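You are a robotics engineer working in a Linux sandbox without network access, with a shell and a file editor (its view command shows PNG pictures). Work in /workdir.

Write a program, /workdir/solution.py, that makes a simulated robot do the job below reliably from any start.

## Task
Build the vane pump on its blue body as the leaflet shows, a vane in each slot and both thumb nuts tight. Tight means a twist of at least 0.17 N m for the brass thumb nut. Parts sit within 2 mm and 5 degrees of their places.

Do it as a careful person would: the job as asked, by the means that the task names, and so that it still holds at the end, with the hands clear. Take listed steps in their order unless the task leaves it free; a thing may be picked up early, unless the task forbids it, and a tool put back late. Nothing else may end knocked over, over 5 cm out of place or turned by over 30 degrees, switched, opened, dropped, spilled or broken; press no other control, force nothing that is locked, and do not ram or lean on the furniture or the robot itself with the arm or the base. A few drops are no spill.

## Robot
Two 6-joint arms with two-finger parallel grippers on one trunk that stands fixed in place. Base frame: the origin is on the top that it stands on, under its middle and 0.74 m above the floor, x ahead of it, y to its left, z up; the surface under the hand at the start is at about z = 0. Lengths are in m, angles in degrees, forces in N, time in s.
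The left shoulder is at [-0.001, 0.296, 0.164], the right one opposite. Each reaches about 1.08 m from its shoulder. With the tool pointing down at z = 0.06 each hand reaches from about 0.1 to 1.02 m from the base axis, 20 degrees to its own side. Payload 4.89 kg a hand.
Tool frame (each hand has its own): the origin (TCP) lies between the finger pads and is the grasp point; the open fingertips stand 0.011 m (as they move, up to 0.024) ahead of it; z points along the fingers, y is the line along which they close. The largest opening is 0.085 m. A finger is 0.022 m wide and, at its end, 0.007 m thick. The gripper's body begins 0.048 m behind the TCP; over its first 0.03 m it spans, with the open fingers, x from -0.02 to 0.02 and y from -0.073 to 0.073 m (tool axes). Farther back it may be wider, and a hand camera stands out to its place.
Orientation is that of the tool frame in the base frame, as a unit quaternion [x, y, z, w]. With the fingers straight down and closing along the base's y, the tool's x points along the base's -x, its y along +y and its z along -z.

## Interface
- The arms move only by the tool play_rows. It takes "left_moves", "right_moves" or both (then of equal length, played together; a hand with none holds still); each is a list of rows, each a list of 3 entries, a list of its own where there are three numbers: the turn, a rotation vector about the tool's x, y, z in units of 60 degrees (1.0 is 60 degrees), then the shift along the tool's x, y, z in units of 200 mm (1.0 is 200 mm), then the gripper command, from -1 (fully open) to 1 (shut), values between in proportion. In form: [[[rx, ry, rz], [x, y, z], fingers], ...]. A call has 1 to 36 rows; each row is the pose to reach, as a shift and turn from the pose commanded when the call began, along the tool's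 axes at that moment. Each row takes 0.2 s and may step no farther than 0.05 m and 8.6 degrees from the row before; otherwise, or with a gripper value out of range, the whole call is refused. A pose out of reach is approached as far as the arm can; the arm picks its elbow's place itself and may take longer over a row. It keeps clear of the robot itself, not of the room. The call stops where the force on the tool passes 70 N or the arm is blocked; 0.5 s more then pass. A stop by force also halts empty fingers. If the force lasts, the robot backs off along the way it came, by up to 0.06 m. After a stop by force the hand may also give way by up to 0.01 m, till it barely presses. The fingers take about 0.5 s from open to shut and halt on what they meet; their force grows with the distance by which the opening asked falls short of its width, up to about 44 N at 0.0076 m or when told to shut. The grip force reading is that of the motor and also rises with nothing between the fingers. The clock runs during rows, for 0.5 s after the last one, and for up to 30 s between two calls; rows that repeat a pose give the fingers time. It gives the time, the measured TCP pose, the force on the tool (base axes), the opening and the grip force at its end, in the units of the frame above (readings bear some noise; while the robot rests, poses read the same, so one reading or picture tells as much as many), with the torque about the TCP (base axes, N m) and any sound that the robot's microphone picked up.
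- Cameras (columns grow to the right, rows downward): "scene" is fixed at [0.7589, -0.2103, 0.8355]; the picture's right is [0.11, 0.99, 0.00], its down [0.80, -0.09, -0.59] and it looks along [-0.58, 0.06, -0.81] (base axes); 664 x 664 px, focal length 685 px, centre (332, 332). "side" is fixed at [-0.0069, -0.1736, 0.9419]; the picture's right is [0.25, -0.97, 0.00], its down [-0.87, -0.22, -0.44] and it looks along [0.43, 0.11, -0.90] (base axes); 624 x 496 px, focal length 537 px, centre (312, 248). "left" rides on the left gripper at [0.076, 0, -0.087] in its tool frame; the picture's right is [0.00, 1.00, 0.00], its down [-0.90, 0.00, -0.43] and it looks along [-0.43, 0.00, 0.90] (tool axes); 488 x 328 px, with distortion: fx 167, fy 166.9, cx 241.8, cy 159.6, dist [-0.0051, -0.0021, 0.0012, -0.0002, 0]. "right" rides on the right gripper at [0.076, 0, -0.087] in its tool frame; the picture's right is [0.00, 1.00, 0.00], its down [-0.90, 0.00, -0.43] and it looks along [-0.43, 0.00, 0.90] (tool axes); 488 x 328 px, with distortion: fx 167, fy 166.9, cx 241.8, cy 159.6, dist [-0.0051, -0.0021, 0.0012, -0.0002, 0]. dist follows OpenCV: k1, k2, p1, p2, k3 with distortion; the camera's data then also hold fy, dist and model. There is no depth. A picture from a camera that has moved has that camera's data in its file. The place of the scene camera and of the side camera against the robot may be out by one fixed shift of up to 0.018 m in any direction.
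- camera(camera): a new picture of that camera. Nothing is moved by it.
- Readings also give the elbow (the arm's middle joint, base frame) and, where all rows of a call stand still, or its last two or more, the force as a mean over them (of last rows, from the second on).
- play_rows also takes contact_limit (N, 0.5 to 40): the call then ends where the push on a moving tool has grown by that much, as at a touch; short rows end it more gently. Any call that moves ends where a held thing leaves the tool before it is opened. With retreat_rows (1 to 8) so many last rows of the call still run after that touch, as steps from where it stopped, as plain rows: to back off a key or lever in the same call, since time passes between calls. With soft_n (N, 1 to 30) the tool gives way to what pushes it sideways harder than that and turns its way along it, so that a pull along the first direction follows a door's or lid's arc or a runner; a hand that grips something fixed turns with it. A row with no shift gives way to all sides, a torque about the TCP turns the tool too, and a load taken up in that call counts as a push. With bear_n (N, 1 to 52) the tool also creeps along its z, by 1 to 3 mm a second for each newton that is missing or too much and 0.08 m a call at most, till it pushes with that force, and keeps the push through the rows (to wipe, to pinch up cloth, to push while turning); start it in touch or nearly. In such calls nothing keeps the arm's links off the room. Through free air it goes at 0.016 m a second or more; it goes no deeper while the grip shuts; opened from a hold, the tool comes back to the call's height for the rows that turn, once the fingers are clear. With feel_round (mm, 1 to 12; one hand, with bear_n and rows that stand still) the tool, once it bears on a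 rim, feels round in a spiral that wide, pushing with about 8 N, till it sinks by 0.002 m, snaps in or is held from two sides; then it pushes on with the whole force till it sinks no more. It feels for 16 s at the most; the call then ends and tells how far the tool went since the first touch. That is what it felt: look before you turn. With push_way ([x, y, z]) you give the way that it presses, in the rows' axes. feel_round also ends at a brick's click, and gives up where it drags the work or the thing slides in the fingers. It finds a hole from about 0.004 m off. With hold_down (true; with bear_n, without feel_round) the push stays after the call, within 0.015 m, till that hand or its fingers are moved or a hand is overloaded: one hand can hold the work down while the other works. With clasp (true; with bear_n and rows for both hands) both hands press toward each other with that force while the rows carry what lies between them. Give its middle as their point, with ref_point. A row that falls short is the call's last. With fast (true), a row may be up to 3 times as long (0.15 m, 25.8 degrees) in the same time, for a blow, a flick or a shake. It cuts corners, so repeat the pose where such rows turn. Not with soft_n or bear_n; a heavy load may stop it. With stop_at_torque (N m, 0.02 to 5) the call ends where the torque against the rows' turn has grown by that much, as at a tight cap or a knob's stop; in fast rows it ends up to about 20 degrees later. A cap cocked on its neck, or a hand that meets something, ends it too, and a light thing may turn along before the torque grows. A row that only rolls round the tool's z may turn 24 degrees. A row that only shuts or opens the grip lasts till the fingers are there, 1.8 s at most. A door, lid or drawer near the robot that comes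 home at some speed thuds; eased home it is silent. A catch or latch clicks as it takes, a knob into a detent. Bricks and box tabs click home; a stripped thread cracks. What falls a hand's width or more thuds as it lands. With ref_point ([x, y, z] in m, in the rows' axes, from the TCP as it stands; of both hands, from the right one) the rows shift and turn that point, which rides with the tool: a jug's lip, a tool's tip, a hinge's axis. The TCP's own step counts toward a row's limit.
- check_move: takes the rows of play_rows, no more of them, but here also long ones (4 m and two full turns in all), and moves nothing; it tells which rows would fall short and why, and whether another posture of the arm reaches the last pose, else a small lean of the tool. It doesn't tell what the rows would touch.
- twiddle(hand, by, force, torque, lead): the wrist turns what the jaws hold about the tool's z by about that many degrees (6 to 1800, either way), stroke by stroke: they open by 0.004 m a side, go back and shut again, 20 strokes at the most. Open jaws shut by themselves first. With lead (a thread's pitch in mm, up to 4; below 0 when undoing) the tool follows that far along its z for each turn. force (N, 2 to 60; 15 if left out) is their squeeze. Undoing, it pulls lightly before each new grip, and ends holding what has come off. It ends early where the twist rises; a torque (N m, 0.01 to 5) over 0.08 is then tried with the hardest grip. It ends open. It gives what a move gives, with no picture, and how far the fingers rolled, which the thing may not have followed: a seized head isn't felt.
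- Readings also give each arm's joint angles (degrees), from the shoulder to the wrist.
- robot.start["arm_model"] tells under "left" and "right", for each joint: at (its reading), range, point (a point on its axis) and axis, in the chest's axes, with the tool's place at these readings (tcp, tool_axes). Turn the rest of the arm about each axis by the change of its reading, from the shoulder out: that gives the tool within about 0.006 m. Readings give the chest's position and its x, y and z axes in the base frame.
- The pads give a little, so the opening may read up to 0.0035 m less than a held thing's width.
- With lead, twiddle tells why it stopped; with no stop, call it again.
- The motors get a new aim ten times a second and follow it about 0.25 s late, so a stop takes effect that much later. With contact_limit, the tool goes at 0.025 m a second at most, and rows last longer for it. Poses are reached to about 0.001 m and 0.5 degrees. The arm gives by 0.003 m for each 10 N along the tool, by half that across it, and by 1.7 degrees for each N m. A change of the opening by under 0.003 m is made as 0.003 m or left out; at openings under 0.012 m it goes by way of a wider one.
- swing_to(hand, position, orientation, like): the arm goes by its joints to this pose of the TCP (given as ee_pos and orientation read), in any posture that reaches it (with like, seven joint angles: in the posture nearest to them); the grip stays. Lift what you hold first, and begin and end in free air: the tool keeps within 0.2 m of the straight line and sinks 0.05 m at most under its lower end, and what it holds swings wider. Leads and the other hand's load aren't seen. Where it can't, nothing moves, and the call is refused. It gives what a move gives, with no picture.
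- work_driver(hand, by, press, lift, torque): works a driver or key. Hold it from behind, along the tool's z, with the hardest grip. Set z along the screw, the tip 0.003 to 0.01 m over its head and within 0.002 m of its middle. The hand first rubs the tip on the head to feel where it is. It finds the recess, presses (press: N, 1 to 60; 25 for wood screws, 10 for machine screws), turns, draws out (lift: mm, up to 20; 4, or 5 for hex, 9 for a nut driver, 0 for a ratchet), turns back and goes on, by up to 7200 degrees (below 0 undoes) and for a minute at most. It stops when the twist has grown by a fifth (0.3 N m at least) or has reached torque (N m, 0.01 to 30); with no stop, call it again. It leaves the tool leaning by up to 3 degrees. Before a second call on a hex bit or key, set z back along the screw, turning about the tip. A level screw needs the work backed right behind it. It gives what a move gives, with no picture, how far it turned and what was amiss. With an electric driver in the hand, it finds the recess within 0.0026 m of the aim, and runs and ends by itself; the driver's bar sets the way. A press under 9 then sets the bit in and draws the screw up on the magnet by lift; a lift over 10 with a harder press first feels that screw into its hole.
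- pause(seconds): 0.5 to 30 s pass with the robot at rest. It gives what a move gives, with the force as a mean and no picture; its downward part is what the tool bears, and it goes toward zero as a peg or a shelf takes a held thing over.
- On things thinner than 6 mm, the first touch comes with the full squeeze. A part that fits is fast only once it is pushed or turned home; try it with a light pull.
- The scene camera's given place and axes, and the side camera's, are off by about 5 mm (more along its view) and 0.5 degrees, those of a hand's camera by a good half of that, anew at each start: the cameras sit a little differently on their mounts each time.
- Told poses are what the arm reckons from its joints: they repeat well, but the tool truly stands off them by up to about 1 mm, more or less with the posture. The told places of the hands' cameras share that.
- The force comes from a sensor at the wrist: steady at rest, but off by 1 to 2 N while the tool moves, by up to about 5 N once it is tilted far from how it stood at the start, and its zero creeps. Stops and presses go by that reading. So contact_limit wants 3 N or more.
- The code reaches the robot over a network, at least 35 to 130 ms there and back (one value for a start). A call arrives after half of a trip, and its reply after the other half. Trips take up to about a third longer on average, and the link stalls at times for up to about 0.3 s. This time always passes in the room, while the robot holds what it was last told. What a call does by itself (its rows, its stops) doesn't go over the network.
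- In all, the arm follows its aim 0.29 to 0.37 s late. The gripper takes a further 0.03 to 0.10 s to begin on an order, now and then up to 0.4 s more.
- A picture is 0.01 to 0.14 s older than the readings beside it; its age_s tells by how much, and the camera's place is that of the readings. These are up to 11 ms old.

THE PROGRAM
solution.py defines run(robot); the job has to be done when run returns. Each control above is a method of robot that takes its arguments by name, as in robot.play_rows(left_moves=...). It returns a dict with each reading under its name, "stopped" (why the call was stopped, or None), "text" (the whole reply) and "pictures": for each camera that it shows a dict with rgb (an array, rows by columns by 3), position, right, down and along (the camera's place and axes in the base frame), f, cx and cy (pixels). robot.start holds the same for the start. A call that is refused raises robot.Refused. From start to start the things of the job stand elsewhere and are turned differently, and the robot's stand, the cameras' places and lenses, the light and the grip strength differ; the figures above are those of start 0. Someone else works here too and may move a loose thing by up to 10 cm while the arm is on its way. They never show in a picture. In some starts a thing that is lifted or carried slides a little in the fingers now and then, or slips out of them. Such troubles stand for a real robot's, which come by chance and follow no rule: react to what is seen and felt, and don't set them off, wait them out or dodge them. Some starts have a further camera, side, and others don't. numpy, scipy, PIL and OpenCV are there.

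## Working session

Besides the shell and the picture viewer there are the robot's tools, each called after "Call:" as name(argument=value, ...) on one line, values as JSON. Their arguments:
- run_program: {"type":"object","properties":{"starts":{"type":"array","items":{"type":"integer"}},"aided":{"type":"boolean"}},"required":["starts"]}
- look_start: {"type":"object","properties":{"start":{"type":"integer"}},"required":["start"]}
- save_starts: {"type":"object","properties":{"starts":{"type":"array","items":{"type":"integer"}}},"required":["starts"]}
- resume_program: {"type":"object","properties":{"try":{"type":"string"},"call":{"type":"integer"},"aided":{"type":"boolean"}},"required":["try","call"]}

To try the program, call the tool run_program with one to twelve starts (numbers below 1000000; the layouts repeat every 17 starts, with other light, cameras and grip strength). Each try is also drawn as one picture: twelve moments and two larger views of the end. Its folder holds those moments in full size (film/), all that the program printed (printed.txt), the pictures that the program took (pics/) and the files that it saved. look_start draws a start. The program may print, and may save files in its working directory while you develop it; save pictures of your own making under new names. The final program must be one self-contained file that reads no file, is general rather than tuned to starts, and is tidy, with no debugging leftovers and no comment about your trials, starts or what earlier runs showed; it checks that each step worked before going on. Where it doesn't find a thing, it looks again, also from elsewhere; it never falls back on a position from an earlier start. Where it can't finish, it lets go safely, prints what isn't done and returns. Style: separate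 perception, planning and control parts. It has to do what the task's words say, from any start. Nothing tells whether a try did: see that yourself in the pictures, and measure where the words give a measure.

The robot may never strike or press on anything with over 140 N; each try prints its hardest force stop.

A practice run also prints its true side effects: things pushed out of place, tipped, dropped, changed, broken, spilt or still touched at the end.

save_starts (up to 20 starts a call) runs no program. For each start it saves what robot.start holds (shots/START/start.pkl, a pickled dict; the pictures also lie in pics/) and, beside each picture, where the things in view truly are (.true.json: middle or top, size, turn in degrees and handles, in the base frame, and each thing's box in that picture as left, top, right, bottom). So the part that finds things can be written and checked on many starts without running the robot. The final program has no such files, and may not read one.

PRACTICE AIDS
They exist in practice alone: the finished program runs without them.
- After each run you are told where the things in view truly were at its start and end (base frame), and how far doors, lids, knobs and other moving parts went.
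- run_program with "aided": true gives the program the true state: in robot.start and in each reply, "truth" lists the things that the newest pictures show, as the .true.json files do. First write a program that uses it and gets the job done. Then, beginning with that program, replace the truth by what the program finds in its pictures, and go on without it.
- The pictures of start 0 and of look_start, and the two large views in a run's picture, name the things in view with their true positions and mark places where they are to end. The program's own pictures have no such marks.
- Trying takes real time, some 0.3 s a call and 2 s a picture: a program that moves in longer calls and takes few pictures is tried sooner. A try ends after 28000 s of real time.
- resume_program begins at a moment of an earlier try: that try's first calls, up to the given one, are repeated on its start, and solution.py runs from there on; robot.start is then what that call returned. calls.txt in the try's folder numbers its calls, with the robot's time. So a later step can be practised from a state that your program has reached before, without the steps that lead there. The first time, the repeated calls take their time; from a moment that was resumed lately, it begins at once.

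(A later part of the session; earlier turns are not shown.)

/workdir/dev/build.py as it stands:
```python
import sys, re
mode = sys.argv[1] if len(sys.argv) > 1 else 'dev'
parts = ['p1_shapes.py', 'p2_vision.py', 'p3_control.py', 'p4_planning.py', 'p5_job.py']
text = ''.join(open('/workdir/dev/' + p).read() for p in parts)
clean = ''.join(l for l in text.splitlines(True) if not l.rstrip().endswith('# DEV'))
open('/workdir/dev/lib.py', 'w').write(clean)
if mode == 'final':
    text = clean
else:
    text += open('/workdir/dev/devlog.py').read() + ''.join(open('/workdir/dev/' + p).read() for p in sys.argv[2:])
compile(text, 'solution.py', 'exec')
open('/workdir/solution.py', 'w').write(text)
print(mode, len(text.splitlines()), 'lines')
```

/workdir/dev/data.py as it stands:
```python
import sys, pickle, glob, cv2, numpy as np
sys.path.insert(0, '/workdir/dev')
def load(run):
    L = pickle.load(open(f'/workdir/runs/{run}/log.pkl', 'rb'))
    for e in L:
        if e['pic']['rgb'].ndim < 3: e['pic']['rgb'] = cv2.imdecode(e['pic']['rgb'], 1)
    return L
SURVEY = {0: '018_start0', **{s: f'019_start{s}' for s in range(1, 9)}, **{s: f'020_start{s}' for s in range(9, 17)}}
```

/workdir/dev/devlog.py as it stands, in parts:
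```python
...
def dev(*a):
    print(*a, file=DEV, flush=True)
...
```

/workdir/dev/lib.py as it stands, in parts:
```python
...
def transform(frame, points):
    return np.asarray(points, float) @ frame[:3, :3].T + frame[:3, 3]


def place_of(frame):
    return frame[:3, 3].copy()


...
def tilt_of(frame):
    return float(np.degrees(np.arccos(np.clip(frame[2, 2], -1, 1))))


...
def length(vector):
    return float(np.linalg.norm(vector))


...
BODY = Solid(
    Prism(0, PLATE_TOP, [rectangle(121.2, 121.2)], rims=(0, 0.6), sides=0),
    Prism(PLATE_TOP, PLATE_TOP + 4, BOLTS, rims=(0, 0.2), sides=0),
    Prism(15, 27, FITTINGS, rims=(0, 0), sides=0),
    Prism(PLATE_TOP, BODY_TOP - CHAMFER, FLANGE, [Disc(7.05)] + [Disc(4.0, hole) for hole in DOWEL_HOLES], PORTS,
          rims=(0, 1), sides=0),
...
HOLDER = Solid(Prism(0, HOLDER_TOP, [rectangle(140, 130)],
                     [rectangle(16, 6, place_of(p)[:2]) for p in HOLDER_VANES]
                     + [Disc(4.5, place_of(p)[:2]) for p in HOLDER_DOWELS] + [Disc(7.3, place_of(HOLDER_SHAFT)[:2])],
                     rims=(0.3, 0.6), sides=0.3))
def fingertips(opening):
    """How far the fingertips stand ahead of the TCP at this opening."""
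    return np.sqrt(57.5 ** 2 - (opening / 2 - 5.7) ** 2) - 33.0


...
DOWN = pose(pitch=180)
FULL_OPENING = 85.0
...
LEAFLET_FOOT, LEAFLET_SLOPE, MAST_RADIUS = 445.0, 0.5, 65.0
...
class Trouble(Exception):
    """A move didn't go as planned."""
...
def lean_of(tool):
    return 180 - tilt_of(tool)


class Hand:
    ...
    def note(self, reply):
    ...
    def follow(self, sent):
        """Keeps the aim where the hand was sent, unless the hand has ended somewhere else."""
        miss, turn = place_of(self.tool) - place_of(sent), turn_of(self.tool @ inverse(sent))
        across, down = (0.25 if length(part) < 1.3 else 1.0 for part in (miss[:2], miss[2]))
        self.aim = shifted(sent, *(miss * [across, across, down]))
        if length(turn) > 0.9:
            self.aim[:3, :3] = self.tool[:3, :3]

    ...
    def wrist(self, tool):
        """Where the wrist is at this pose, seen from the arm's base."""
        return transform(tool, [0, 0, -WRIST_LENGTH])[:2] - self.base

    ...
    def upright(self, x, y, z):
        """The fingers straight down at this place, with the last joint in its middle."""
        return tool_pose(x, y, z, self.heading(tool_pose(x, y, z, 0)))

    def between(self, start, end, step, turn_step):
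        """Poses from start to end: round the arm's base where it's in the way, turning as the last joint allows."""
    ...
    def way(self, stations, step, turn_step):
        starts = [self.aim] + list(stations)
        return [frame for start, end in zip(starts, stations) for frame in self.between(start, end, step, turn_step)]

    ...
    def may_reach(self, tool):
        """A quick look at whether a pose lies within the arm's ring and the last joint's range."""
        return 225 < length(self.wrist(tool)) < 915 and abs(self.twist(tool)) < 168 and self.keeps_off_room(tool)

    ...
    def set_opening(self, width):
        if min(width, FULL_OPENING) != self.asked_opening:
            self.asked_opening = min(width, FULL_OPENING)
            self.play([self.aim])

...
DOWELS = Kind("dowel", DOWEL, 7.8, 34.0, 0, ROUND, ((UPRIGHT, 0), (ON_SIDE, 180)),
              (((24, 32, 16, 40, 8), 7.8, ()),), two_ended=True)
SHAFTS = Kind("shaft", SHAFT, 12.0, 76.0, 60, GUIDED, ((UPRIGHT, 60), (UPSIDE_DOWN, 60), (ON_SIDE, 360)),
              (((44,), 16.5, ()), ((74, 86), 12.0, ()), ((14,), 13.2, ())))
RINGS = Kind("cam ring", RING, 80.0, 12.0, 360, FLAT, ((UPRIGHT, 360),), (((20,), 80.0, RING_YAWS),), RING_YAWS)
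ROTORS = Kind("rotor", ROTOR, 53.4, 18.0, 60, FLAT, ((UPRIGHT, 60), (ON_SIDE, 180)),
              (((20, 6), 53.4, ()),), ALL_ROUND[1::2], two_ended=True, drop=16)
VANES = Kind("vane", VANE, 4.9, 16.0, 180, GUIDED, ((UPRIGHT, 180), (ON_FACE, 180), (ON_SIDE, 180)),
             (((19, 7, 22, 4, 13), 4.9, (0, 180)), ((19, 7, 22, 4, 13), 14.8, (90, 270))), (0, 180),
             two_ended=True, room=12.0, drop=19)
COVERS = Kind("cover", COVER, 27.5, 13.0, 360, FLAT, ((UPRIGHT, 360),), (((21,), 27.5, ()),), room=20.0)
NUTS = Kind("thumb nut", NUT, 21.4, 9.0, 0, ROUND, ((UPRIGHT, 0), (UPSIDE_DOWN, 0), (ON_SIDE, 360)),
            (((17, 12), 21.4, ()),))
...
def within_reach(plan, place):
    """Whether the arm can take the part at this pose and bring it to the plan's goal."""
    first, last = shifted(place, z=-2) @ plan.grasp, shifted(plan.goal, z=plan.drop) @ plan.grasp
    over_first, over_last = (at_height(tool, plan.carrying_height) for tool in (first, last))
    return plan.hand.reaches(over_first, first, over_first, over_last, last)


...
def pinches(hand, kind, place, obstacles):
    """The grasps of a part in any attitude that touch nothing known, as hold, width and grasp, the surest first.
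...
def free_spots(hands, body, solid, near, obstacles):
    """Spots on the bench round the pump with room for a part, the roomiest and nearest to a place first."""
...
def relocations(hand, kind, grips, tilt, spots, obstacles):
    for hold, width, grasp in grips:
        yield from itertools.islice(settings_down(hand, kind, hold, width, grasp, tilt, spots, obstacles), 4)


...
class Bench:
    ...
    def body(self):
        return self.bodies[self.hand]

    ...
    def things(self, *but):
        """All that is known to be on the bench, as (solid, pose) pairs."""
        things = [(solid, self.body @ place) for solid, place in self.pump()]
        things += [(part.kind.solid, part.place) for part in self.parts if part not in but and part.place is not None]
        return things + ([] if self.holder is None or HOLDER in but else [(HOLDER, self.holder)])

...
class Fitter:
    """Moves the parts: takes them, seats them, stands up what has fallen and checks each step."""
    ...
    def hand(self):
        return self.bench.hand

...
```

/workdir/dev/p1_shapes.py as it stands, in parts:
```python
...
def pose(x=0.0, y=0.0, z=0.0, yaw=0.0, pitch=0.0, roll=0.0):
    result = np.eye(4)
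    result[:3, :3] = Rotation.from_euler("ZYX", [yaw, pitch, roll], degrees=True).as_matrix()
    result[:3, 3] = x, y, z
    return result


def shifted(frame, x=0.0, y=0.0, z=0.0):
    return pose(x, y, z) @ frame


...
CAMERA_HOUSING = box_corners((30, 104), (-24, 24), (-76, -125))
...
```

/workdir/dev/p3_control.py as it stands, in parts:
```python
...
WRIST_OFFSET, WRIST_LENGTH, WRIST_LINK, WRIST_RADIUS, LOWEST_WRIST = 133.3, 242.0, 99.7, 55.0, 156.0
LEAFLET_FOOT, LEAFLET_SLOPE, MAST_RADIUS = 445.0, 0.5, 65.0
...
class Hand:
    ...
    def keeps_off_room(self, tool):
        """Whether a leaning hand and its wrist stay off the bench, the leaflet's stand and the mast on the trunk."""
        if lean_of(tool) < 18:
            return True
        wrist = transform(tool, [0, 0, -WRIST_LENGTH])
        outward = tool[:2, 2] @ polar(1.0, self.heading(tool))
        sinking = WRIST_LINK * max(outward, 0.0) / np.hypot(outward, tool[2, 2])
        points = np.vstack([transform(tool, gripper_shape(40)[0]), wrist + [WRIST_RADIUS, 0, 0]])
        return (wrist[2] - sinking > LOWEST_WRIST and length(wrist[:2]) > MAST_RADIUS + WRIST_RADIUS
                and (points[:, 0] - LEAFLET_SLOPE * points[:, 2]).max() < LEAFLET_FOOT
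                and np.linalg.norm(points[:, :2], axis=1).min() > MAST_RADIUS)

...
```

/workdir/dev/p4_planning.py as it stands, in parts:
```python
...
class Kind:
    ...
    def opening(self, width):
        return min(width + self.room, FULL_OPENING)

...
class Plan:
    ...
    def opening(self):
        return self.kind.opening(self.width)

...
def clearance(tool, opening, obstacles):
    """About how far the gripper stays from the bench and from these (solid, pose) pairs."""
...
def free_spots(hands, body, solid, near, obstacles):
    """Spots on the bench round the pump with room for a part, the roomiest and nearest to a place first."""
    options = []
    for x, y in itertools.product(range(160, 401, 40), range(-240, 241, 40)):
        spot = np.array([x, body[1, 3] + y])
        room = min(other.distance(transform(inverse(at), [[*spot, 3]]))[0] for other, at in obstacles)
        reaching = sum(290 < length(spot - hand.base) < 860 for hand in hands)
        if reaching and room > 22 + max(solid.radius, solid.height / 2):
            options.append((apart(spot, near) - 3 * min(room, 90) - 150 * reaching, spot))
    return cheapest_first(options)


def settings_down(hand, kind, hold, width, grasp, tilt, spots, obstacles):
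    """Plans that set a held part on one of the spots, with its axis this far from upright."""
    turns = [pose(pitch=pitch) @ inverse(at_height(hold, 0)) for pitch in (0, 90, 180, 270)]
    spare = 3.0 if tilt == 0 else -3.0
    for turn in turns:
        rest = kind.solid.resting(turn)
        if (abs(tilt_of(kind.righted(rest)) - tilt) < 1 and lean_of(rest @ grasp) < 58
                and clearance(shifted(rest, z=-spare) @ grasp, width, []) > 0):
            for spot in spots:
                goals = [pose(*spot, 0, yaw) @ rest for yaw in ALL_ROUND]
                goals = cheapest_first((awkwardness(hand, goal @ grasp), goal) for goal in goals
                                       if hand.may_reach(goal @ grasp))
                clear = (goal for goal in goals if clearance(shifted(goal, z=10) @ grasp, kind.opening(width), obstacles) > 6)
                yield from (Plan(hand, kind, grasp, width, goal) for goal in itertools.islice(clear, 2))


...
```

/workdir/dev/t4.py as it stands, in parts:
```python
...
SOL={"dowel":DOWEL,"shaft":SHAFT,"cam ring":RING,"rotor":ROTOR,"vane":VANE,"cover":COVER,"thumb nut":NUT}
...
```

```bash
        return min((part for part in self.parts if part.kind is kind), key=order)


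class Scout:
    """Finds things with the hands' cameras and keeps the bench up to date."""

    def __init__(self, bench):
        self.bench = bench

    def look_over(self, spot, heights, yaws, obstacles=()):
        """A picture of a spot, in a list, from the first of these heights at which the hand has room; else none."""
        hand = self.bench.hand
        tool = next((tool for height in heights for tool in viewpoints(hand, spot, height, yaws, obstacles)), None)
        if tool is None:
            return []
        hand.set_opening(FULL_OPENING)
        hand.travel(at_height(tool, max(tool[2, 3], LOOK_HEIGHT)), TRAVEL_HEIGHT)
        if tool[2, 3] < LOOK_HEIGHT and hand.feel(tool, limit=6):
            hand.rise(15)
        return [hand.look()]

    def look_round(self, spot, heights=(LOOK_HEIGHT,), obstacles=()):
        """Pictures of a spot from three sides."""
        hand = self.bench.hand
        yaws = hand.heading(tool_pose(*spot, 0, 0)) + np.array([0, -25, 25])
        twists = (110, 0, -110) if hand.twist(hand.aim) > 0 else (-110, 0, 110)
        views = [view for twist in twists for view in self.look_over(spot, heights, yaws + twist, obstacles)]
        hand.rise_to(LOOK_HEIGHT)
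        return views

    def calibrate(self, guess):
        """Fits the body and the camera's mount together; returns whether the pictures bear them out."""
        hand, views = self.bench.hand, []
        for tool in calibration_poses(hand, spot_of(guess)):
            hand.move(tool) if views else hand.travel(tool, TRAVEL_HEIGHT)
            views.append(hand.look())
        if len(views) < 4:
            return False
        pieces = [(BODY, ORIGIN)]
        guess = search_poses(pieces, views[2:3], place_of(guess), 30, yaw_of(guess) + np.arange(-4, 5, 2), 1)[0][1]
        fit = fit_pose(pieces, guess, views, reaches=(5, 4, 3) + WIDE, calibrate=True)
        hand.mount.calibrated = True
        fit = fit_pose(pieces, fit.pose, views, reaches=NARROW, calibrate=True)
        dev("calibrated", hand.side, len(views), show(fit.pose), round(fit.score, 2), hand.mount.error.round(4))  # DEV
        if fit.score < 0.45:
            hand.mount.reset()
            return False
        self.bench.bodies[hand] = fit.pose
        return True

    def find_body(self):
        """Sweeps the bench till the body is found; returns the pictures round it."""
        bench = self.bench
        for x, hand in itertools.product((290, 220), bench.hands):
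            bench.use(hand)
            views = [view for y in range(850, -451, -130)
                     for view in self.look_over(np.array([x, y * hand.outward]), (SURVEY_HEIGHT,), (-90, 90))]
            if any(self.calibrate(fit.pose) for fit in find_poses([(BODY, ORIGIN)], views, 360)[:2] if fit.score > 0.25):
                return [view for view in views if abs(view.middle[1] - bench.body[1, 3]) < 500]
        raise Hopeless("the pump's body wasn't found")

    def survey(self):
        bench = self.bench
        for hand in sorted(bench.hands, key=lambda hand: -hand.tool[1, 3] * hand.outward):
            hand.park()
        views = self.find_body()
        self.find_holder(views)
        for part in bench.parts:
            if part.slot is None:
                self.pick_out(part, views)
        first, guess = bench.hand, bench.body
        for hand in bench.hands:
            if hand is not first and hand.may_reach(hand.upright(*place_of(guess))):
                bench.use(hand)
                if not self.calibrate(guess):
                    bench.use(first)

    def find_holder(self, views):
        bench = self.bench
        bench.set_holder(None)
        fits = find_poses(bench.kit(), views, 360, FLAT, bench.things())
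        dev("kit", [(show(fit.pose), round(fit.score, 2)) for fit in fits[:2]])  # DEV
        if fits and fits[0].score > 0.33:
            bench.set_holder(fits[0].pose)

    def pick_out(self, part, views):
        kind, bench = part.kind, self.bench
        fits = find_poses([(kind.solid, ORIGIN)], views, kind.symmetry, kind.spread, bench.things(), 8)
        fits = [fit for fit in fits if apart(fit.pose, bench.body) < 520]
        dev("found", kind.name, [(place_of(f.pose)[:2].round(), round(f.score, 2)) for f in fits[:3]])  # DEV
        if fits and fits[0].score > (0.6 if kind is NUTS else 0.42):
            part.place = fits[0].pose

    def locate(self, part, views):
        """Corrects the pose of a standing part from pictures taken on the way down to it."""
        bench, kind = self.bench, part.kind
        if part.slot is not None:
            fit = fit_pose(bench.kit(), bench.holder, views[-1:], FLAT, bench.beside_kit())
        else:
            fit = fit_pose([(kind.solid, ORIGIN)], part.place, views, kind.spread, bench.things(part))
        dev("  located", views[-1].index, show(fit.pose), round(fit.score, 2), round(fit.seen), true_note(kind, fit.pose @ (ORIGIN if part.slot is None else part.slot)))  # DEV
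        if fit.score < (0.25 if kind.thin and part.slot is None else 0.35):
            raise Trouble(f"the {kind.name} isn't at its place")
        if part.slot is not None:
            bench.set_holder(fit.pose)
        else:
            part.place = fit.pose

    def confirm(self, part, place, views):
        """How well the pictures bear out a part about at this pose."""
        solid, others = part.kind.solid, self.bench.things(part)
        spread = part.kind.spread if tilt_of(place) < 3 else FLAT
        return evidence(solid, fit_part(solid, place, views, spread, others, NARROW).pose, views, others)

    def take_stock(self, spot):
        """Looks round a spot, gives up the poses that no longer hold and finds the lost parts there."""
        bench, views = self.bench, []
        for hand in bench.ready_hands():
            if len(views) < 2 and 140 < length(spot - hand.base) < 930:
                bench.use(hand)
                views = self.look_round(spot)
        dev("  stock", spot.round(), [view.index for view in views])  # DEV
        if len(views) < 2:
            return
        if bench.holder is None:
            self.find_holder(views)
        elif apart(bench.holder, spot) < 170:
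            fit = fit_pose(bench.kit(), bench.holder, views, FLAT, bench.beside_kit())
            dev("  holder", show(fit.pose), round(fit.score, 2))  # DEV
            bench.set_holder(fit.pose) if fit.score > 0.35 else self.find_holder(views)
        for part in bench.parts:
            if part.place is not None and apart(part.place, spot) < 110:
                fit = self.confirm(part, part.place, views)
                dev("   check", part.kind.name, spot_of(part.place).round(), round(fit.score, 2), round(fit.seen))  # DEV
                if fit.score < 0.14 and fit.seen > 50:
                    part.lose()
        for part in bench.parts:
            if part.place is None and part.slot is None:
                self.find_in_place(part, views) or self.find_fallen(part, views, spot)

    def find_in_place(self, part, views):
        """Whether a lost part stands in the holder or where it last stood."""
        bench = self.bench
        for slot in bench.empty_slots(part.kind):
            fit = self.confirm(part, bench.holder @ slot, views)
            dev("   slot", part.kind.name, spot_of(fit.pose).round(), round(fit.score, 2), round(fit.seen))  # DEV
            if fit.score - part.doubt(fit.pose) / 2 > 0.19 and apart(fit.pose, bench.holder @ slot) < 2:
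                part.place, part.slot = bench.holder @ slot, slot
                return True
        if part.last_place is not None and tilt_of(part.last_place) < 3:
            fit = self.confirm(part, part.last_place, views)
            dev("   last", part.kind.name, spot_of(fit.pose).round(), round(fit.score, 2), round(fit.seen))  # DEV
            if fit.score - part.doubt(fit.pose) > 0.6:
                part.place = fit.pose
        return part.place is not None

    def find_fallen(self, part, views, spot):
        """Picks out the likeliest poses of a part that may lie anyhow, and makes sure from close by."""
        bench, kind = self.bench, part.kind
        others, tried = bench.things(), []

        def candidates(pictures, centre, half):
            fits = resting_fits(kind.solid, kind.attitudes, pictures, bench.surfaces(centre, half), others)
            fits = [Fit(fit.pose, fit.score - part.doubt(fit.pose), fit.seen) for fit in fits]
            dev("   fits", kind.name, [v.index for v in pictures], [(transform(f.pose, kind.solid.middle).round().astype(int).tolist(), round(tilt_of(f.pose)), round(f.score, 2), round(f.seen)) for f in fits[:4]], true_all(kind))  # DEV
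            return sorted(fits, key=lambda fit: -fit.score)

        best = Fit(None, 0.36, 0.0)
        for fit in candidates(views, spot, 160):
            middle = transform(fit.pose, kind.solid.middle)[:2]
            if fit.score > max(0.25, best.score - 0.15) and len(tried) < 3 and all(apart(middle, t) > 30 for t in tried):
                tried.append(middle)
                close = self.look_round(middle, (45, 70, 100, LOOK_HEIGHT), others + [(kind.solid, fit.pose)])
                best = max([best] + (candidates(close, middle, 35) if len(close) > 1 else [fit]), key=lambda f: f.score)
        if best.pose is not None:
            part.place = kind.righted(best.pose)
            dev("   => ", show(part.place), true_note(kind, part.place))  # DEV

    def search(self, part):
        bench = self.bench
        for _ in range(2):
            for spot in search_spots(part.trail or [spot_of(bench.body)], bench.body):
                self.take_stock(spot)
                if part.place is not None:
                    return
            part.failed_at.clear()
        raise Hopeless(f"a {part.kind.name} wasn't found")


class Fitter:
    """Moves the parts: takes them, seats them, stands up what has fallen and checks each step."""

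    def __init__(self, bench, scout):
        self.bench, self.scout = bench, scout
        self.part = self.plan = None

    @property
    def hand(self):
        return self.bench.hand

    def holds(self):
        return self.plan is not None and -3.6 < self.hand.opening - self.plan.width < 2.0

    def first_possible(self, part, plans_of):
        """The first of the plans for either hand that the arm can carry out, or None."""
        for hand in self.bench.ready_hands():
            for plan in itertools.islice(plans_of(hand), 60):
                self.bench.use(hand)
                if within_reach(plan, part.place):
                    dev("  plan", hand.side, "grasp", show(plan.grasp @ DOWN), "w", plan.width, "goal", show(plan.goal), "drop", plan.drop, "leans", round(lean_of(part.place @ plan.grasp)), round(lean_of(plan.goal @ plan.grasp)))  # DEV
                    return plan
        return None

    # ---- taking and letting go

    def grip(self, part, plan):
        hand, kind = self.hand, part.kind
        self.part, upright = part, part.standing and lean_of(plan.grasp) < 18
        hand.set_opening(plan.opening)
        hand.travel(at_height(part.place @ plan.grasp, LOOK_HEIGHT + 4), TRAVEL_HEIGHT)
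        if part.standing:
            views = [hand.look()]
            self.scout.locate(part, views)
            close = shifted(part.place @ plan.grasp, z=kind.solid.height - kind.grip_height + 8)
            if close[2, 3] < LOOK_HEIGHT - 14:
                if hand.feel(close, limit=7):
                    raise Trouble(f"something is in the way above the {kind.name}")
                self.scout.locate(part, views + [hand.look()])
        tool = hand.unturned(part.place @ plan.grasp, np.array([0, 0, fingertips(plan.width)]))
        over = at_height(tool, min(tool[2, 3] + 25, hand.aim[2, 3] - 4))
        if hand.feel(at_height(tool, hand.aim[2, 3] - 4), over, tool, limit=6):
            say(hand, f"touched {place_of(hand.tool) - place_of(tool)}")  # DEV
            if hand.tool[2, 3] > tool[2, 3] + 2:
                raise Trouble(f"the fingers met something beside the {kind.name}")
            hand.rise(1.0)
        self.plan = plan
        hand.set_opening(0)
        say(hand, "shut")  # DEV
        if not self.holds():
            raise Trouble(f"the {kind.name} isn't between the fingers")
        return upright

    def lift(self, part, plan):
        hand = self.hand
        part.lose()
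        if hand.feel(shifted(hand.aim, z=16), limit=14):
            raise Trouble(f"the {part.kind.name} is stuck")
        hand.rise_to(plan.carrying_height)

    def recheck_grasp(self, plan, spread):
        """Looks at how a part sits in the fingers. Of a thin one they leave too little in sight."""
        kind = plan.kind
        if not self.holds():
            raise Trouble(f"the {kind.name} has slipped out")
        if not kind.thin:
            view = self.hand.look()
            grip = pose(z=kind.grip_height, yaw=tool_yaw(plan.grasp))
            spread = spread[:5] + (spread[5] * bool(kind.symmetry),)
            fit = fit_pose([(kind.solid, inverse(grip))], plan.held @ grip, [view], spread, self.bench.things(self.part))
            dev("  in hand", view.index, show(inverse(plan.held @ grip) @ fit.pose), round(fit.score, 2), round(fit.seen), true_note(kind, plan.held))  # DEV
            if fit.score > 0.35:
                plan.grasp = grip @ inverse(fit.pose) @ view.tool
        else:  # DEV
            self.hand.look()  # DEV
            dev("  in hand", self.hand.view.index, true_note(kind, plan.held))  # DEV

    def let_go(self):
        hand, plan, self.plan = self.hand, self.plan, None
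        if plan:
            hand.set_opening(plan.opening)
            say(hand, "opened")  # DEV
        hand.rise_to(max(LOOK_HEIGHT + 4, hand.aim[2, 3] + 28 * bool(plan)), step=15)

    def set_down(self, goal, margin=14.0):
        """Lowers the held part by feel, from this margin above its goal, and lets go."""
        hand, plan = self.hand, self.plan
        tool = goal @ plan.grasp
        if apart(tool, hand.aim) > 10 or lean_of(tool) > lean_of(hand.aim) + 5 or lean_of(tool) < lean_of(hand.aim) - 5:
            hand.travel(shifted(tool, z=margin + 30), plan.carrying_height + margin - 14)
        hand.feel(at_height(tool, min(hand.aim[2, 3], tool[2, 3] + 4)), limit=4) or hand.push(shifted(tool, z=-4), 3)
        say(hand, f"set down {show(inverse(goal) @ plan.held)}")  # DEV
        if not self.holds():
            raise Trouble(f"the {plan.kind.name} has slipped out")
        self.part.place = plan.kind.righted(goal)
        self.let_go()

    def relocate(self, part, clear_way=True):
        """Brings a part to a free spot, upright if one grasp allows that. What is in its way is moved first."""
        bench, kind = self.bench, part.kind
        things = bench.things(part)
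        spots = free_spots(bench.bodies, bench.body, kind.solid, part.place, things)[:8]
        for obstacles in (things, bench.things(*bench.parts))[:1 + clear_way]:
            grips = {hand: pinches(hand, kind, part.place, obstacles) for hand in bench.bodies}
            dev("  pinches", {hand.side: len(g) for hand, g in grips.items()}, "spots", len(spots))  # DEV
            for tilt in (0,) if part.standing else (0, 90, 180):
                plan = self.first_possible(part, lambda hand: relocations(hand, kind, grips[hand], tilt, spots, things))
                if plan is None:
                    continue
                for other in bench.parts:
                    if other is not part and other.place is not None and clearance(
                            part.place @ plan.grasp, plan.opening, [(other.kind.solid, other.place)]) <= 0.4:
                        return self.relocate(other, clear_way=False)
                self.grip(part, plan)
                self.lift(part, plan)
                self.set_down(plan.goal)
                return self.scout.take_stock(transform(plan.goal, kind.solid.middle)[:2])
        raise Trouble(f"the {kind.name} is out of reach")

    def free_hand(self):
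        """Sets down what the hand still holds, where it was taken or on a free spot, and lifts the hand clear."""
        bench, hand, part, plan = self.bench, self.hand, self.part, self.plan
        if plan and part.place is None:
            hand.settle()
            part.trail.append(spot_of(plan.held))
            if self.holds() and apart(plan.held, part.last_place) > 10:
                hand.rise_to(plan.carrying_height + 20)
                things = bench.things()
                spots = free_spots(bench.bodies, bench.body, plan.kind.solid, hand.aim, things)[:8]
                hold = pose(yaw=tool_yaw(plan.grasp))
                plans = (other for tilt in (0, 90, 180)
                         for other in settings_down(hand, plan.kind, hold, plan.width, plan.grasp, tilt, spots, things))
                goal = next((other.goal for other in plans if hand.reaches(other.goal @ plan.grasp)), part.last_place)
                self.set_down(goal, 34)
            elif self.holds():
                self.set_down(part.last_place)
        self.let_go()

    # ---- seating

    def plan_fitting(self, step, part):
        bench = self.bench
        for leans in ((0,), (-8, 8, -16, 16)) if part.standing else ():
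            plan = self.first_possible(part, lambda hand: fittings(
                hand, part.kind, part.place, bench.bodies[hand] @ step.seat, bench.things(part), leans))
            if plan:
                return plan
        return None

    def insert(self, step, plan):
        """Brings the held part over its seat and lowers it till the pump guides it."""
        hand, kind, bottom = self.hand, step.kind, plan.goal[2, 3]

        def tool(height, turn=0.0):
            return hand.unturned(at_height(plan.goal @ pose(yaw=turn), height) @ plan.grasp, place_of(inverse(plan.grasp)))

        def guided():
            return plan.held[2, 3] <= step.guided

        above = tool(CLEAR_HEIGHT - 5)
        hand.move(at_height(above, hand.aim[2, 3]), above)
        for turn in (0, 15, -15, 30, 8, -8, 22, -22) if kind is ROTORS else (0, 0):
            hand.feel(tool(step.entry + 7, turn), limit=6)
            self.recheck_grasp(plan, (3, 0.3, 3, 0.5, 4, 3))
            touched = hand.feel(tool(step.entry + 2, turn), limit=6)
            dev("  before entry", touched, show(inverse(plan.goal) @ plan.held))  # DEV
            if kind is DOWELS:
                hand.push(tool(step.entry - 4), 5)
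            elif not touched:
                hand.feel(tool(step.entry + 1, turn), tool(bottom + (plan.drop or -2), turn), limit=6, step=3)
            say(hand, f"inserted foot {show(inverse(plan.goal) @ plan.held)}")  # DEV
            if not guided():
                hand.bear(10, soft_n=1)
                say(hand, f"borne foot {show(inverse(plan.goal) @ plan.held)}")  # DEV
            if not guided():
                hand.bear(12, feel_round=3)
                say(hand, f"felt round foot {show(inverse(plan.goal) @ plan.held)}")  # DEV
            if guided() and self.holds():
                if kind is DOWELS:
                    hand.push(tool(bottom + 3), 28)
                if turn:
                    hand.feel(tool(bottom + plan.drop), limit=10)
                return
            hand.rise(step.entry + 7 - plan.held[2, 3], step=6)
        raise Trouble(f"the {kind.name} doesn't go in")

    def tighten(self):
        """Runs a nut down, then tries it with the hardest grip and reads the twist."""
        hand = self.hand
        for _ in range(7):
            if hand.screw(1800, THREAD_PITCH, NUT_TORQUE):
                say(hand, "screwed")  # DEV
                hand.settle()
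                rest, twist = hand.moment[2], 0.0
                hand.set_opening(0)
                for _ in range(10):
                    hand.play([hand.aim @ pose(yaw=1.5)] * 5)
                    twist = max(twist, hand.moment[2] - rest)
                    say(hand, f"tried {hand.moment[2] - rest:.2f}")  # DEV
                    if twist > NUT_TRIED:
                        break
                if twist > NUT_TIGHT:
                    return
        raise Trouble("the thumb nut doesn't get tight")

    def press_home(self, step, part):
        """Sets the shut fingertips on a part and presses; it is home if they come down to the height of its top."""
        bench = self.bench
        for hand in bench.ready_hands():
            bench.use(hand)
            tool = plan_touch(hand, transform(bench.body @ step.seat, step.spot), bench.things())
            if tool is None:
                continue
            hand.set_opening(0)
            hand.travel(at_height(tool, LOOK_HEIGHT + 4), LOOK_HEIGHT + 4)
            tool = hand.unturned(tool, np.array([0, 0, fingertips(0)]))
            hand.feel(shifted(tool, z=15 if step.kind is DOWELS else 4), limit=5)
            for force in (50, 60) if step.kind is DOWELS else (8, 20):
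                proud = hand.push(shifted(tool, z=-4), force) - 4
                say(hand, f"pressed, proud {proud:.2f}")  # DEV
                if proud < HOME_WITHIN:
                    break
            hand.rise_to(LOOK_HEIGHT + 4)
            if not -2.8 < proud < HOME_WITHIN:
                part.place = shifted(part.place, z=proud)
                raise Trouble(f"the top of the {step.name} is felt {proud:+.1f} mm from its height")
            return
        raise Trouble(f"the {step.name} can't be reached to press it home")

    def inspect(self, step, part):
        """Makes sure by eye that a part is in its seat."""
        self.hand.set_opening(FULL_OPENING)
        spread = tuple(min(s, limit) for s, limit in zip(step.kind.spread, (0.5, 0.5, 0, 0, 0, 3)))
        fit = fit_pose([(step.kind.solid, ORIGIN)], part.place, [self.hand.look()], spread, self.bench.things(part), NARROW)
        dev("  inspected", self.hand.view.index, show(inverse(part.place) @ fit.pose), round(fit.score, 2), round(fit.seen), true_note(step.kind, part.place))  # DEV
        if not step.kind.thin and fit.score < 0.35:
            raise Trouble(f"the {step.name} isn't seen in its seat")

    def advance(self, step, part):
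        """Does the next thing that a part needs; returns whether it is then fitted."""
        bench, kind = self.bench, part.kind
        self.part = part
        if part.place is None:
            self.scout.search(part)
        plan = self.plan_fitting(step, part)
        if plan is None:
            self.relocate(part)
            return False
        self.grip(part, plan)
        if kind is SHAFTS and self.hand.opening > SHAFTS.width + 0.7:
            self.let_go()
            part.place, part.slot = SHAFT.flipped(part.place), None
            return False
        if not (kind is NUTS and apart(part.place, plan.goal) < 3):
            plan.grasp = centred(kind, inverse(part.place) @ self.hand.tool)
            self.recheck_grasp(plan, (1, 0.3, 0, 0, 0, 2))
            self.lift(part, plan)
            self.insert(step, plan)
        part.place = plan.goal
        seated = inverse(bench.body) @ plan.goal
        if kind is NUTS:
            self.tighten()
        self.let_go()
        self.press_home(step, part)
        self.inspect(step, part)
        bench.parts.remove(part)
        bench.fitted[step] = seated
        return True

    def recover(self):
        """After a mishap: frees the hand and looks at how things lie round the part."""
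        part = self.part
        part.mishaps += 1
        if part.place is not None:
            part.failed_at.append(transform(part.place, part.kind.solid.middle))
        self.free_hand()
        part.lose()
        self.scout.take_stock(part.trail[0] if part.trail else spot_of(self.hand.tool))

    def fit(self, step):
        upset = False
        for _ in range(ATTEMPTS):
            dev("==", step.name, "recover" * upset)  # DEV
            try:
                if upset:
                    self.recover()
                    upset = False
                if self.advance(step, self.bench.next_part(step.kind)):
                    return
            except Trouble as trouble:
                print(f"{step.name}: {trouble}.")
                say(self.hand, f"TROUBLE {trouble}")  # DEV
                upset = True
        raise Hopeless(f"the {step.name} couldn't be fitted")

    def withdraw(self):
        """Leaves the hand empty and well above the work."""
        for _ in range(3):
            try:
                self.free_hand()
                return self.hand.rise_to(260)
            except Trouble as trouble:
                print(f"Withdrawing: {trouble}.")


def run(robot):
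    robot = _Spy(robot)  # DEV
    bench = Bench(robot)
    scout, steps = Scout(bench), leaflet_steps()
    fitter = Fitter(bench, scout)
    try:
        scout.survey()
        for step in steps:
            fitter.fit(step)
        print("The pump is built and both thumb nuts are tight.")
    except (Hopeless, Trouble) as reason:
        print(f"Stopped: {reason}. Not done: {', '.join(step.name for step in steps if step not in bench.fitted)}.")
    except Exception:  # DEV
        print(traceback.format_exc())  # DEV
    finally:
        save_log()  # DEV
        fitter.withdraw()
E
python - <<'E'
s=open('/workdir/dev/p2_vision.py').read()
s=s.replace('def find_fallen(','def resting_fits(')
s=s.replace('''    def __init__(self):
        self.error = np.zeros(6)
        self.calibrated = False
''','''    def __init__(self):
        self.reset()

    def reset(self):
        self.error = np.zeros(6)
        self.calibrated = False
''')
open('/workdir/dev/p2_vision.py','w').write(s)
s=open('/workdir/dev/devlog.py').read()
s+='''def true_all(kind):
    return "T " + str([(np.round(np.array(t["centre"]) * 1000).astype(int).tolist(), t["tilt"]) for t in TRUTH[0] or [] if t["name"] == NAMES[kind.name] and (t["tilt"] > 2 or kind is not VANES)])
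'''
open('/workdir/dev/devlog.py','w').write(s)
s=open('/workdir/dev/t4.py').read()
open('/workdir/dev/t4.py','w').write(s.replace('find_fallen(','resting_fits('))
E
python build.py
```

```text
dev 1905 lines
```

```bash
cd /workdir/dev && cat > t7.py <<'E'
from t4 import *
import lib
KIND={k.name:k for k in (DOWELS,SHAFTS,RINGS,ROTORS,VANES,COVERS,NUTS)}
class Fake(Hand):
    def __init__(s,side):
        s.side=side; s.outward=1 if side=='left' else -1; s.base=np.array([60.,420*s.outward]); s.aim=s.upright(300,0,150)
    def reaches(s,*st):
        return all(map(s.may_reach,st)) and all(map(s.keeps_off_room,s.way(st,60,20))) and all(245<length(s.wrist(t))<905 for t in st)
H=[Fake('right'),Fake('left')]
def reloc(kind,place,things,fixed,body):
    spots=free_spots(H,body,kind.solid,place,things)[:8]
    for n,obst in enumerate((things,fixed)):
        grips={h:pinches(h,kind,place,obst) for h in H}
        for tilt in (0,90,180):
            for h in H:
                for plan in itertools.islice(relocations(h,kind,grips[h],tilt,spots,things),60):
                    if within_reach(plan,place): return plan,n,tilt,[len(g) for g in grips.values()],len(spots)
    return None,n,None,[len(g) for g in grips.values()],len(spots)
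def desc(r,place):
    plan,n,tilt,g,s=r
    if not plan: return f'NONE {g} {s}'
    pad=transform(plan.grasp,[0,0,fingertips(plan.width)])
    return f"{plan.hand.side} blockers={n} tilt={tilt} grips={g} spots={s} w={plan.width} tip={pad.round()} leans {lean_of(place@plan.grasp):.0f}{'u' if (place@plan.grasp)[2,0]>0 else 'd'}/{lean_of(plan.goal@plan.grasp):.0f} goal={place_of(plan.goal).round()}"
if __name__=='__main__':
  for run in sys.argv[1:]:
    for k,place,others in pickle.load(open(f'/tmp/lying_{run}.pkl','rb')):
        S={**SOL,'body':BODY,'holder':HOLDER}; things=[(S[n],p) for n,p in others]
        t0=time.time(); r=reloc(KIND[k],place,things,things[:2],things[0][1])
        print(run[4:],k,transform(place,SOL[k].middle).round(),round(tilt_of(place)),desc(r,place),f'{time.time()-t0:.1f}s',flush=True)
E
python t7.py 029_start2 029_start5 029_start9 029_start12 029_start14 029_start15
```

```text
start2 dowel [247. -22.  18.] 90 right blockers=0 tilt=0 grips=[29, 29] spots=8 w=7.8 tip=[-6.  0. 30.] leans 55u/35 goal=[360. -85.  48.] 2.1s
start5 vane [199.  -2.   7.] 90 right blockers=0 tilt=0 grips=[20, 23] spots=8 w=4.9 tip=[-1.  0. 13.] leans 35d/55 goal=[ 400. -106.   26.] 1.8s
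start9 thumb nut [338. -28.  11.] 90 right blockers=0 tilt=90 grips=[29, 37] spots=8 w=21.4 tip=[ 8. -0. 12.] leans 0d/0 goal=[410. -36.  11.] 0.6s
start9 vane [190. -75.   2.] 90 left blockers=0 tilt=0 grips=[16, 36] spots=8 w=14.8 tip=[ 0.  7. 13.] leans 55u/35 goal=[ 200. -115.   26.] 0.8s
start9 dowel [213. -66.   7.] 78 left blockers=0 tilt=0 grips=[15, 16] spots=8 w=7.8 tip=[-4.  4. 32.] leans 55u/47 goal=[ 400. -115.   48.] 1.2s
start9 shaft [284. -80.   8.] 90 right blockers=0 tilt=90 grips=[24, 24] spots=8 w=13.2 tip=[ 5. -0. 14.] leans 0d/0 goal=[ 448. -115.    8.] 1.0s
start12 vane [180. -28.   2.] 90 right blockers=0 tilt=90 grips=[5, 4] spots=8 w=26 tip=[-6.  7. 13.] leans 55u/55 goal=[149.  22.   2.] 0.5s
start12 dowel [197. -78.  18.] 97 right blockers=0 tilt=0 grips=[12, 18] spots=8 w=7.8 tip=[-5.  2. 17.] leans 55u/42 goal=[320. -64.   0.] 1.5s
start14 vane [ 190. -195.    2.] 90 right blockers=0 tilt=90 grips=[2, 1] spots=8 w=26 tip=[ 8. -2. 13.] leans 0u/0 goal=[ 360. -192.    2.] 0.4s
start14 shaft [ 350. -197.    8.] 90 left blockers=0 tilt=0 grips=[49, 55] spots=8 w=16.5 tip=[-4.  0. 38.] leans 55u/35 goal=[ 400. -205.    0.] 1.2s
start15 vane [269. -23.   2.] 90 right blockers=0 tilt=90 grips=[6, 6] spots=8 w=26 tip=[ 0. -2. 13.] leans 0d/10 goal=[149.  22.   2.] 0.3s
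start15 vane [233. -44.   2.] 90 right blockers=0 tilt=0 grips=[67, 67] spots=8 w=14.8 tip=[ 0.  4. 13.] leans 35d/55 goal=[160.  16.  26.] 1.6s
```

```bash
cd /workdir/dev && python - <<'E'
s=open('p4_planning.py').read()
s=s.replace('''        if reaching and room > 22 + max(solid.radius, solid.height / 2):''','''        extent = max(solid.radius, solid.height / 2)
        if reaching and room > extent + 22 and x + extent < LEAFLET_FOOT - 25:''')
s=s.replace('''def settings_down(''','''def can_be_stood_up(hand, kind, place, obstacles):
    """Whether the hand has room to lean toward the upper end of a part that lies at this pose."""
    bearing = np.degrees(np.arctan2(place[1, 2], place[0, 2]))
    tools = (pose(*transform(place, kind.solid.middle)[:2], 10, bearing + 180 * end, 55) @ pose(z=24) @ DOWN
             for end in range(1 + kind.two_ended))
    return any(hand.may_reach(tool) and clearance(shifted(tool, z=10), 35, obstacles) > 6 for tool in tools)


def settings_down(''')
s=s.replace('''                clear = (goal for goal in goals if clearance(shifted(goal, z=10) @ grasp, kind.opening(width), obstacles) > 6)
''','''                clear = (goal for goal in goals if (tilt != 90 or can_be_stood_up(hand, kind, goal, obstacles))
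                         and clearance(shifted(goal, z=10) @ grasp, kind.opening(width), obstacles) > 6)
''')
open('p4_planning.py','w').write(s)
E
cat >> t7.py <<'E'
        if r[0] and r[2]:
            g=r[0].goal; print('     then',desc(reloc(KIND[k],g,things,things[:2],things[0][1]),g))
E
cat > e8.py <<'E'


_insert = Fitter.insert
DROPS = {}
def _dropping_insert(self, step, plan):
    hand = self.hand
    rng = DROPS.setdefault("rng", np.random.default_rng(int(abs(self.bench.body[0, 3] * 1000 + self.bench.body[1, 3] * 77))))
    todo = DROPS.setdefault("todo", ["dowel 1", "shaft", "vane 1", "vane 4", "thumb nut 1", ["cam ring", "rotor", "cover"][rng.integers(3)]])
    if step.name in todo:
        todo.remove(step.name)
        away = place_of(plan.goal) - place_of(plan.held)
        share = rng.uniform(0.15, 1.0) * max(0.2, 1 - (95 + step.kind.solid.radius) / length(away[:2]))
        poses = hand.between(hand.aim, shifted(hand.aim, away[0] * share, away[1] * share) @ pose(pitch=rng.uniform(-15, 15) * (step.kind.width < 25)), 25, 7)
        rows = hand.rows(poses)
        for row in rows[hand.side + "_moves"][-2:]: row[2] = -0.3 if step.kind.thin else -1
        hand.note(hand.robot.play_rows(**rows)); hand.follow(poses[-1])
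        hand.asked_opening = 50
        hand.set_opening(FULL_OPENING)
        hand.set_opening(0)
        dev("DROPPED", step.name, round(share, 2))
        raise Trouble("injected drop")
    return _insert(self, step, plan)
Fitter.insert = _dropping_insert
E
python build.py dev e8.py && python t7.py 029_start9 029_start12 029_start14 029_start15
```

```text
dev 1938 lines
start9 thumb nut [338. -28.  11.] 90 right blockers=0 tilt=90 grips=[29, 37] spots=8 w=21.4 tip=[ 8. -0. 12.] leans 0d/0 goal=[409. -41.  11.] 0.5s
     then right blockers=0 tilt=0 grips=[33, 24] spots=8 w=21.4 tip=[-1.  0. 11.] leans 55u/35 goal=[400. -36.   0.]
start9 vane [190. -75.   2.] 90 left blockers=0 tilt=0 grips=[16, 36] spots=8 w=14.8 tip=[ 0.  7. 13.] leans 55u/35 goal=[ 200. -115.   26.] 0.8s
start9 dowel [213. -66.   7.] 78 left blockers=0 tilt=0 grips=[15, 16] spots=8 w=7.8 tip=[-4.  4. 32.] leans 55u/47 goal=[ 360. -155.   48.] 1.2s
start9 shaft [284. -80.   8.] 90 right blockers=0 tilt=90 grips=[24, 24] spots=8 w=13.2 tip=[ 5. -0. 14.] leans 0d/0 goal=[ 336. -193.    8.] 1.0s
     then right blockers=0 tilt=0 grips=[59, 29] spots=8 w=16.5 tip=[-1.  0. 35.] leans 35u/55 goal=[ 360. -235.    0.]
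start12 vane [180. -28.   2.] 90 right blockers=0 tilt=90 grips=[5, 4] spots=8 w=26 tip=[-6.  7. 13.] leans 55u/55 goal=[154.  27.   2.] 0.5s
     then right blockers=0 tilt=0 grips=[76, 45] spots=8 w=14.8 tip=[ 0.  7. 13.] leans 55u/35 goal=[160.  16.  26.]
start12 dowel [197. -78.  18.] 97 right blockers=0 tilt=0 grips=[12, 18] spots=8 w=7.8 tip=[-5.  2. 17.] leans 55u/42 goal=[320. -64.   0.] 1.5s
start14 vane [ 190. -195.    2.] 90 right blockers=0 tilt=90 grips=[2, 1] spots=8 w=26 tip=[ 8. -2. 13.] leans 0u/0 goal=[ 360. -192.    2.] 0.4s
     then right blockers=0 tilt=0 grips=[90, 85] spots=8 w=14.8 tip=[ 0.  7. 13.] leans 55u/35 goal=[ 400. -205.   26.]
start14 shaft [ 350. -197.    8.] 90 left blockers=0 tilt=0 grips=[49, 55] spots=5 w=16.5 tip=[-4.  0. 38.] leans 55u/35 goal=[ 360. -205.    0.] 1.2s
start15 vane [269. -23.   2.] 90 right blockers=0 tilt=90 grips=[6, 6] spots=8 w=26 tip=[ 0. -2. 13.] leans 0d/10 goal=[149.  22.   2.] 0.3s
     then right blockers=0 tilt=0 grips=[61, 68] spots=8 w=14.8 tip=[ 0.  4. 13.] leans 35d/55 goal=[160.  16.   0.]
start15 vane [233. -44.   2.] 90 right blockers=0 tilt=0 grips=[67, 67] spots=8 w=14.8 tip=[ 0.  4. 13.] leans 35d/55 goal=[160.  16.  26.] 1.5s
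```

```bash
cd /workdir/dev && python - <<'E'
s=open('p3_control.py').read()
s=s.replace('''        return (wrist[2] - sinking > LOWEST_WRIST and length(wrist[:2]) > MAST_RADIUS + WRIST_RADIUS
''','''        return (wrist[2] - sinking > LOWEST_WRIST and transform(tool, CAMERA_HOUSING)[:, 2].min() > 15
                and length(wrist[:2]) > MAST_RADIUS + WRIST_RADIUS
''')
open('p3_control.py','w').write(s)
E
python build.py dev e8.py
```

```text
dev 1939 lines
```

Call:
run_program(starts=[1,5], aided=true)

```text
start 1: the program ran to its end; ended at 2055 s after 1069 calls; force stops 0; side effects: none; picture: runs/030_start1/film.png
truly, at the start (base frame, m): pump dowel middle [0.357, -0.162, 0.029], turned 174.0 degrees; pump dowel middle [0.348, -0.257, 0.029], turned 174.0 degrees; hex drive shaft middle [0.353, -0.209, 0.053], turned -96.0 degrees; slotted rotor middle [0.181, 0.24, 0.013], turned 112.0 degrees; carbon vane middle [0.272, -0.153, 0.018], turned -96.0 degrees; carbon vane middle [0.267, -0.2, 0.018], turned -96.0 degrees; carbon vane middle [0.262, -0.248, 0.018], turned -96.0 degrees; carbon vane middle [0.31, -0.157, 0.018], turned -96.0 degrees; carbon vane middle [0.305, -0.204, 0.018], turned -96.0 degrees; carbon vane middle [0.3, -0.252, 0.018], turned -96.0 degrees; black cam ring middle [0.28, 0.082, 0.013], turned -87.0 degrees; pump cover middle [0.413, 0.153, 0.013], turned -105.0 degrees; brass thumb nut middle [0.243, -0.322, 0.011], turned -144.0 degrees; brass thumb nut middle [0.464, -0.133, 0.011], turned 158.0 degrees; vane pump leaflet middle [0.607, -0.061, 0.133], turned -88.0 degrees; bright steel gear middle [0.35, -0.44, 0.006], turned -91.0 degrees
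truly, at the end (base frame, m): pump dowel middle [0.333, -0.03, 0.05], turned 143.0 degrees; pump dowel middle [0.253, -0.071, 0.05], turned 150.0 degrees; hex drive shaft middle [0.29, -0.045, 0.056], turned -88.0 degrees; slotted rotor middle [0.29, -0.045, 0.053], turned 90.0 degrees; carbon vane middle [0.307, -0.035, 0.053], turned -151.0 degrees; carbon vane middle [0.273, -0.055, 0.053], turned -150.0 degrees; carbon vane middle [0.29, -0.025, 0.053], turned -90.0 degrees; carbon vane middle [0.272, -0.035, 0.053], turned -29.0 degrees; carbon vane middle [0.29, -0.066, 0.053], turned -89.0 degrees; carbon vane middle [0.307, -0.055, 0.053], turned 150.0 degrees; black cam ring middle [0.293, -0.045, 0.053], turned -90.0 degrees; pump cover middle [0.292, -0.045, 0.079], turned -90.0 degrees; brass thumb nut middle [0.274, -0.002, 0.086], turned 130.0 degrees; brass thumb nut middle [0.306, -0.088, 0.086], turned -164.0 degrees; vane holder middle [0.313, -0.205, 0.007], turned -96.0 degrees; vane pump leaflet middle [0.607, -0.061, 0.133], turned -88.0 degrees
dowel 1: injected drop.
shaft: injected drop.
cam ring: injected drop.
vane 1: injected drop.
vane 4: injected drop.
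vane 6: the vane isn't between the fingers.
thumb nut 1: injected drop.
thumb nut 1: the part slipped from the fingers.
The pump is built and both thumb nuts are tight.

start 5: the program ran to its end; ended at 3074 s after 6356 calls; force stops 0; side effects: none; picture: runs/030_start5/film.png
truly, at the start (base frame, m): pump dowel middle [0.287, -0.086, 0.029], turned -172.0 degrees; pump dowel middle [0.3, -0.181, 0.029], turned -172.0 degrees; hex drive shaft middle [0.294, -0.134, 0.053], turned -82.0 degrees; slotted rotor middle [0.182, 0.287, 0.013], turned -169.0 degrees; carbon vane middle [0.202, -0.098, 0.018], turned -82.0 degrees; carbon vane middle [0.209, -0.146, 0.018], turned -82.0 degrees; carbon vane middle [0.215, -0.193, 0.018], turned -82.0 degrees; carbon vane middle [0.239, -0.093, 0.018], turned -82.0 degrees; carbon vane middle [0.246, -0.14, 0.018], turned -82.0 degrees; carbon vane middle [0.253, -0.188, 0.018], turned -82.0 degrees; black cam ring middle [0.153, 0.033, 0.013], turned -119.0 degrees; pump cover middle [0.34, 0.249, 0.013], turned 109.0 degrees; brass thumb nut middle [0.384, 0.019, 0.011], turned -103.0 degrees; brass thumb nut middle [0.311, -0.268, 0.011], turned -124.0 degrees; vane pump leaflet middle [0.596, 0.079, 0.133], turned -92.0 degrees; bright steel gear middle [0.35, -0.34, 0.006], turned -91.0 degrees
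truly, at the end (base frame, m): pump dowel middle [0.289, -0.078, 0.038], turned -174.0 degrees; pump dowel middle [0.333, 0.071, 0.05], turned -180.0 degrees; hex drive shaft middle [0.294, -0.134, 0.053], turned -82.0 degrees; slotted rotor middle [0.182, 0.287, 0.013], turned -169.0 degrees; carbon vane middle [0.202, -0.098, 0.018], turned -82.0 degrees; carbon vane middle [0.209, -0.146, 0.018], turned -82.0 degrees; carbon vane middle [0.215, -0.193, 0.018], turned -82.0 degrees; carbon vane middle [0.239, -0.093, 0.018], turned -82.0 degrees; carbon vane middle [0.246, -0.14, 0.018], turned -82.0 degrees; carbon vane middle [0.253, -0.188, 0.018], turned -82.0 degrees; black cam ring middle [0.153, 0.033, 0.013], turned -119.0 degrees; pump cover middle [0.34, 0.249, 0.013], turned 109.0 degrees; brass thumb nut middle [0.384, 0.019, 0.011], turned -103.0 degrees; brass thumb nut middle [0.311, -0.268, 0.011], turned -124.0 degrees; vane holder middle [0.254, -0.139, 0.007], turned -82.0 degrees
dowel 1: injected drop.
solution.py:1486: UserWarning: Gimbal lock detected. Setting third angle to zero since it is not possible to uniquely determine all angles.
  self.find_in_place(part, views) or self.find_fallen(part, views, spot)
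dowel 2: the dowel is out of reach.
dowel 2: the dowel is out of reach.
dowel 2: the dowel is out of reach.
dowel 2: the dowel is out of reach.
dowel 2: the dowel is out of reach.
dowel 2: the dowel is out of reach.
dowel 2: the dowel is out of reach.
dowel 2: the dowel is out of reach.
dowel 2: the dowel is out of reach.
dowel 2: the dowel is out of reach.
dowel 2: the dowel is out of reach.
dowel 2: the dowel is out of reach.
dowel 2: the left arm fell behind on its way.
dowel 2: the left arm fell behind on its way.
dowel 2: the left arm fell behind on its way.
dowel 2: the left arm fell behind on its way.
dowel 2: the left arm fell behind on its way.
dowel 2: the left arm fell behind on its way.
dowel 2: the left arm fell behind on its way.
dowel 2: the left arm fell behind on its way.
dowel 2: the left arm fell behind on its way.
dowel 2: the left arm fell behind on its way.
dowel 2: the left arm fell behind on its way.
dowel 2: the left arm fell behind on its way.
Stopped: the dowel 2 couldn't be fitted. Not done: dowel 2, shaft, cam ring, rotor, vane 1, vane 2, vane 3, vane 4, vane 5, vane 6, cover, thumb nut 1, thumb nut 2.
Withdrawing: the left arm fell short of its aim.
Withdrawing: the left arm fell short of its aim.
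Withdrawing: the left arm fell short of its aim.
```

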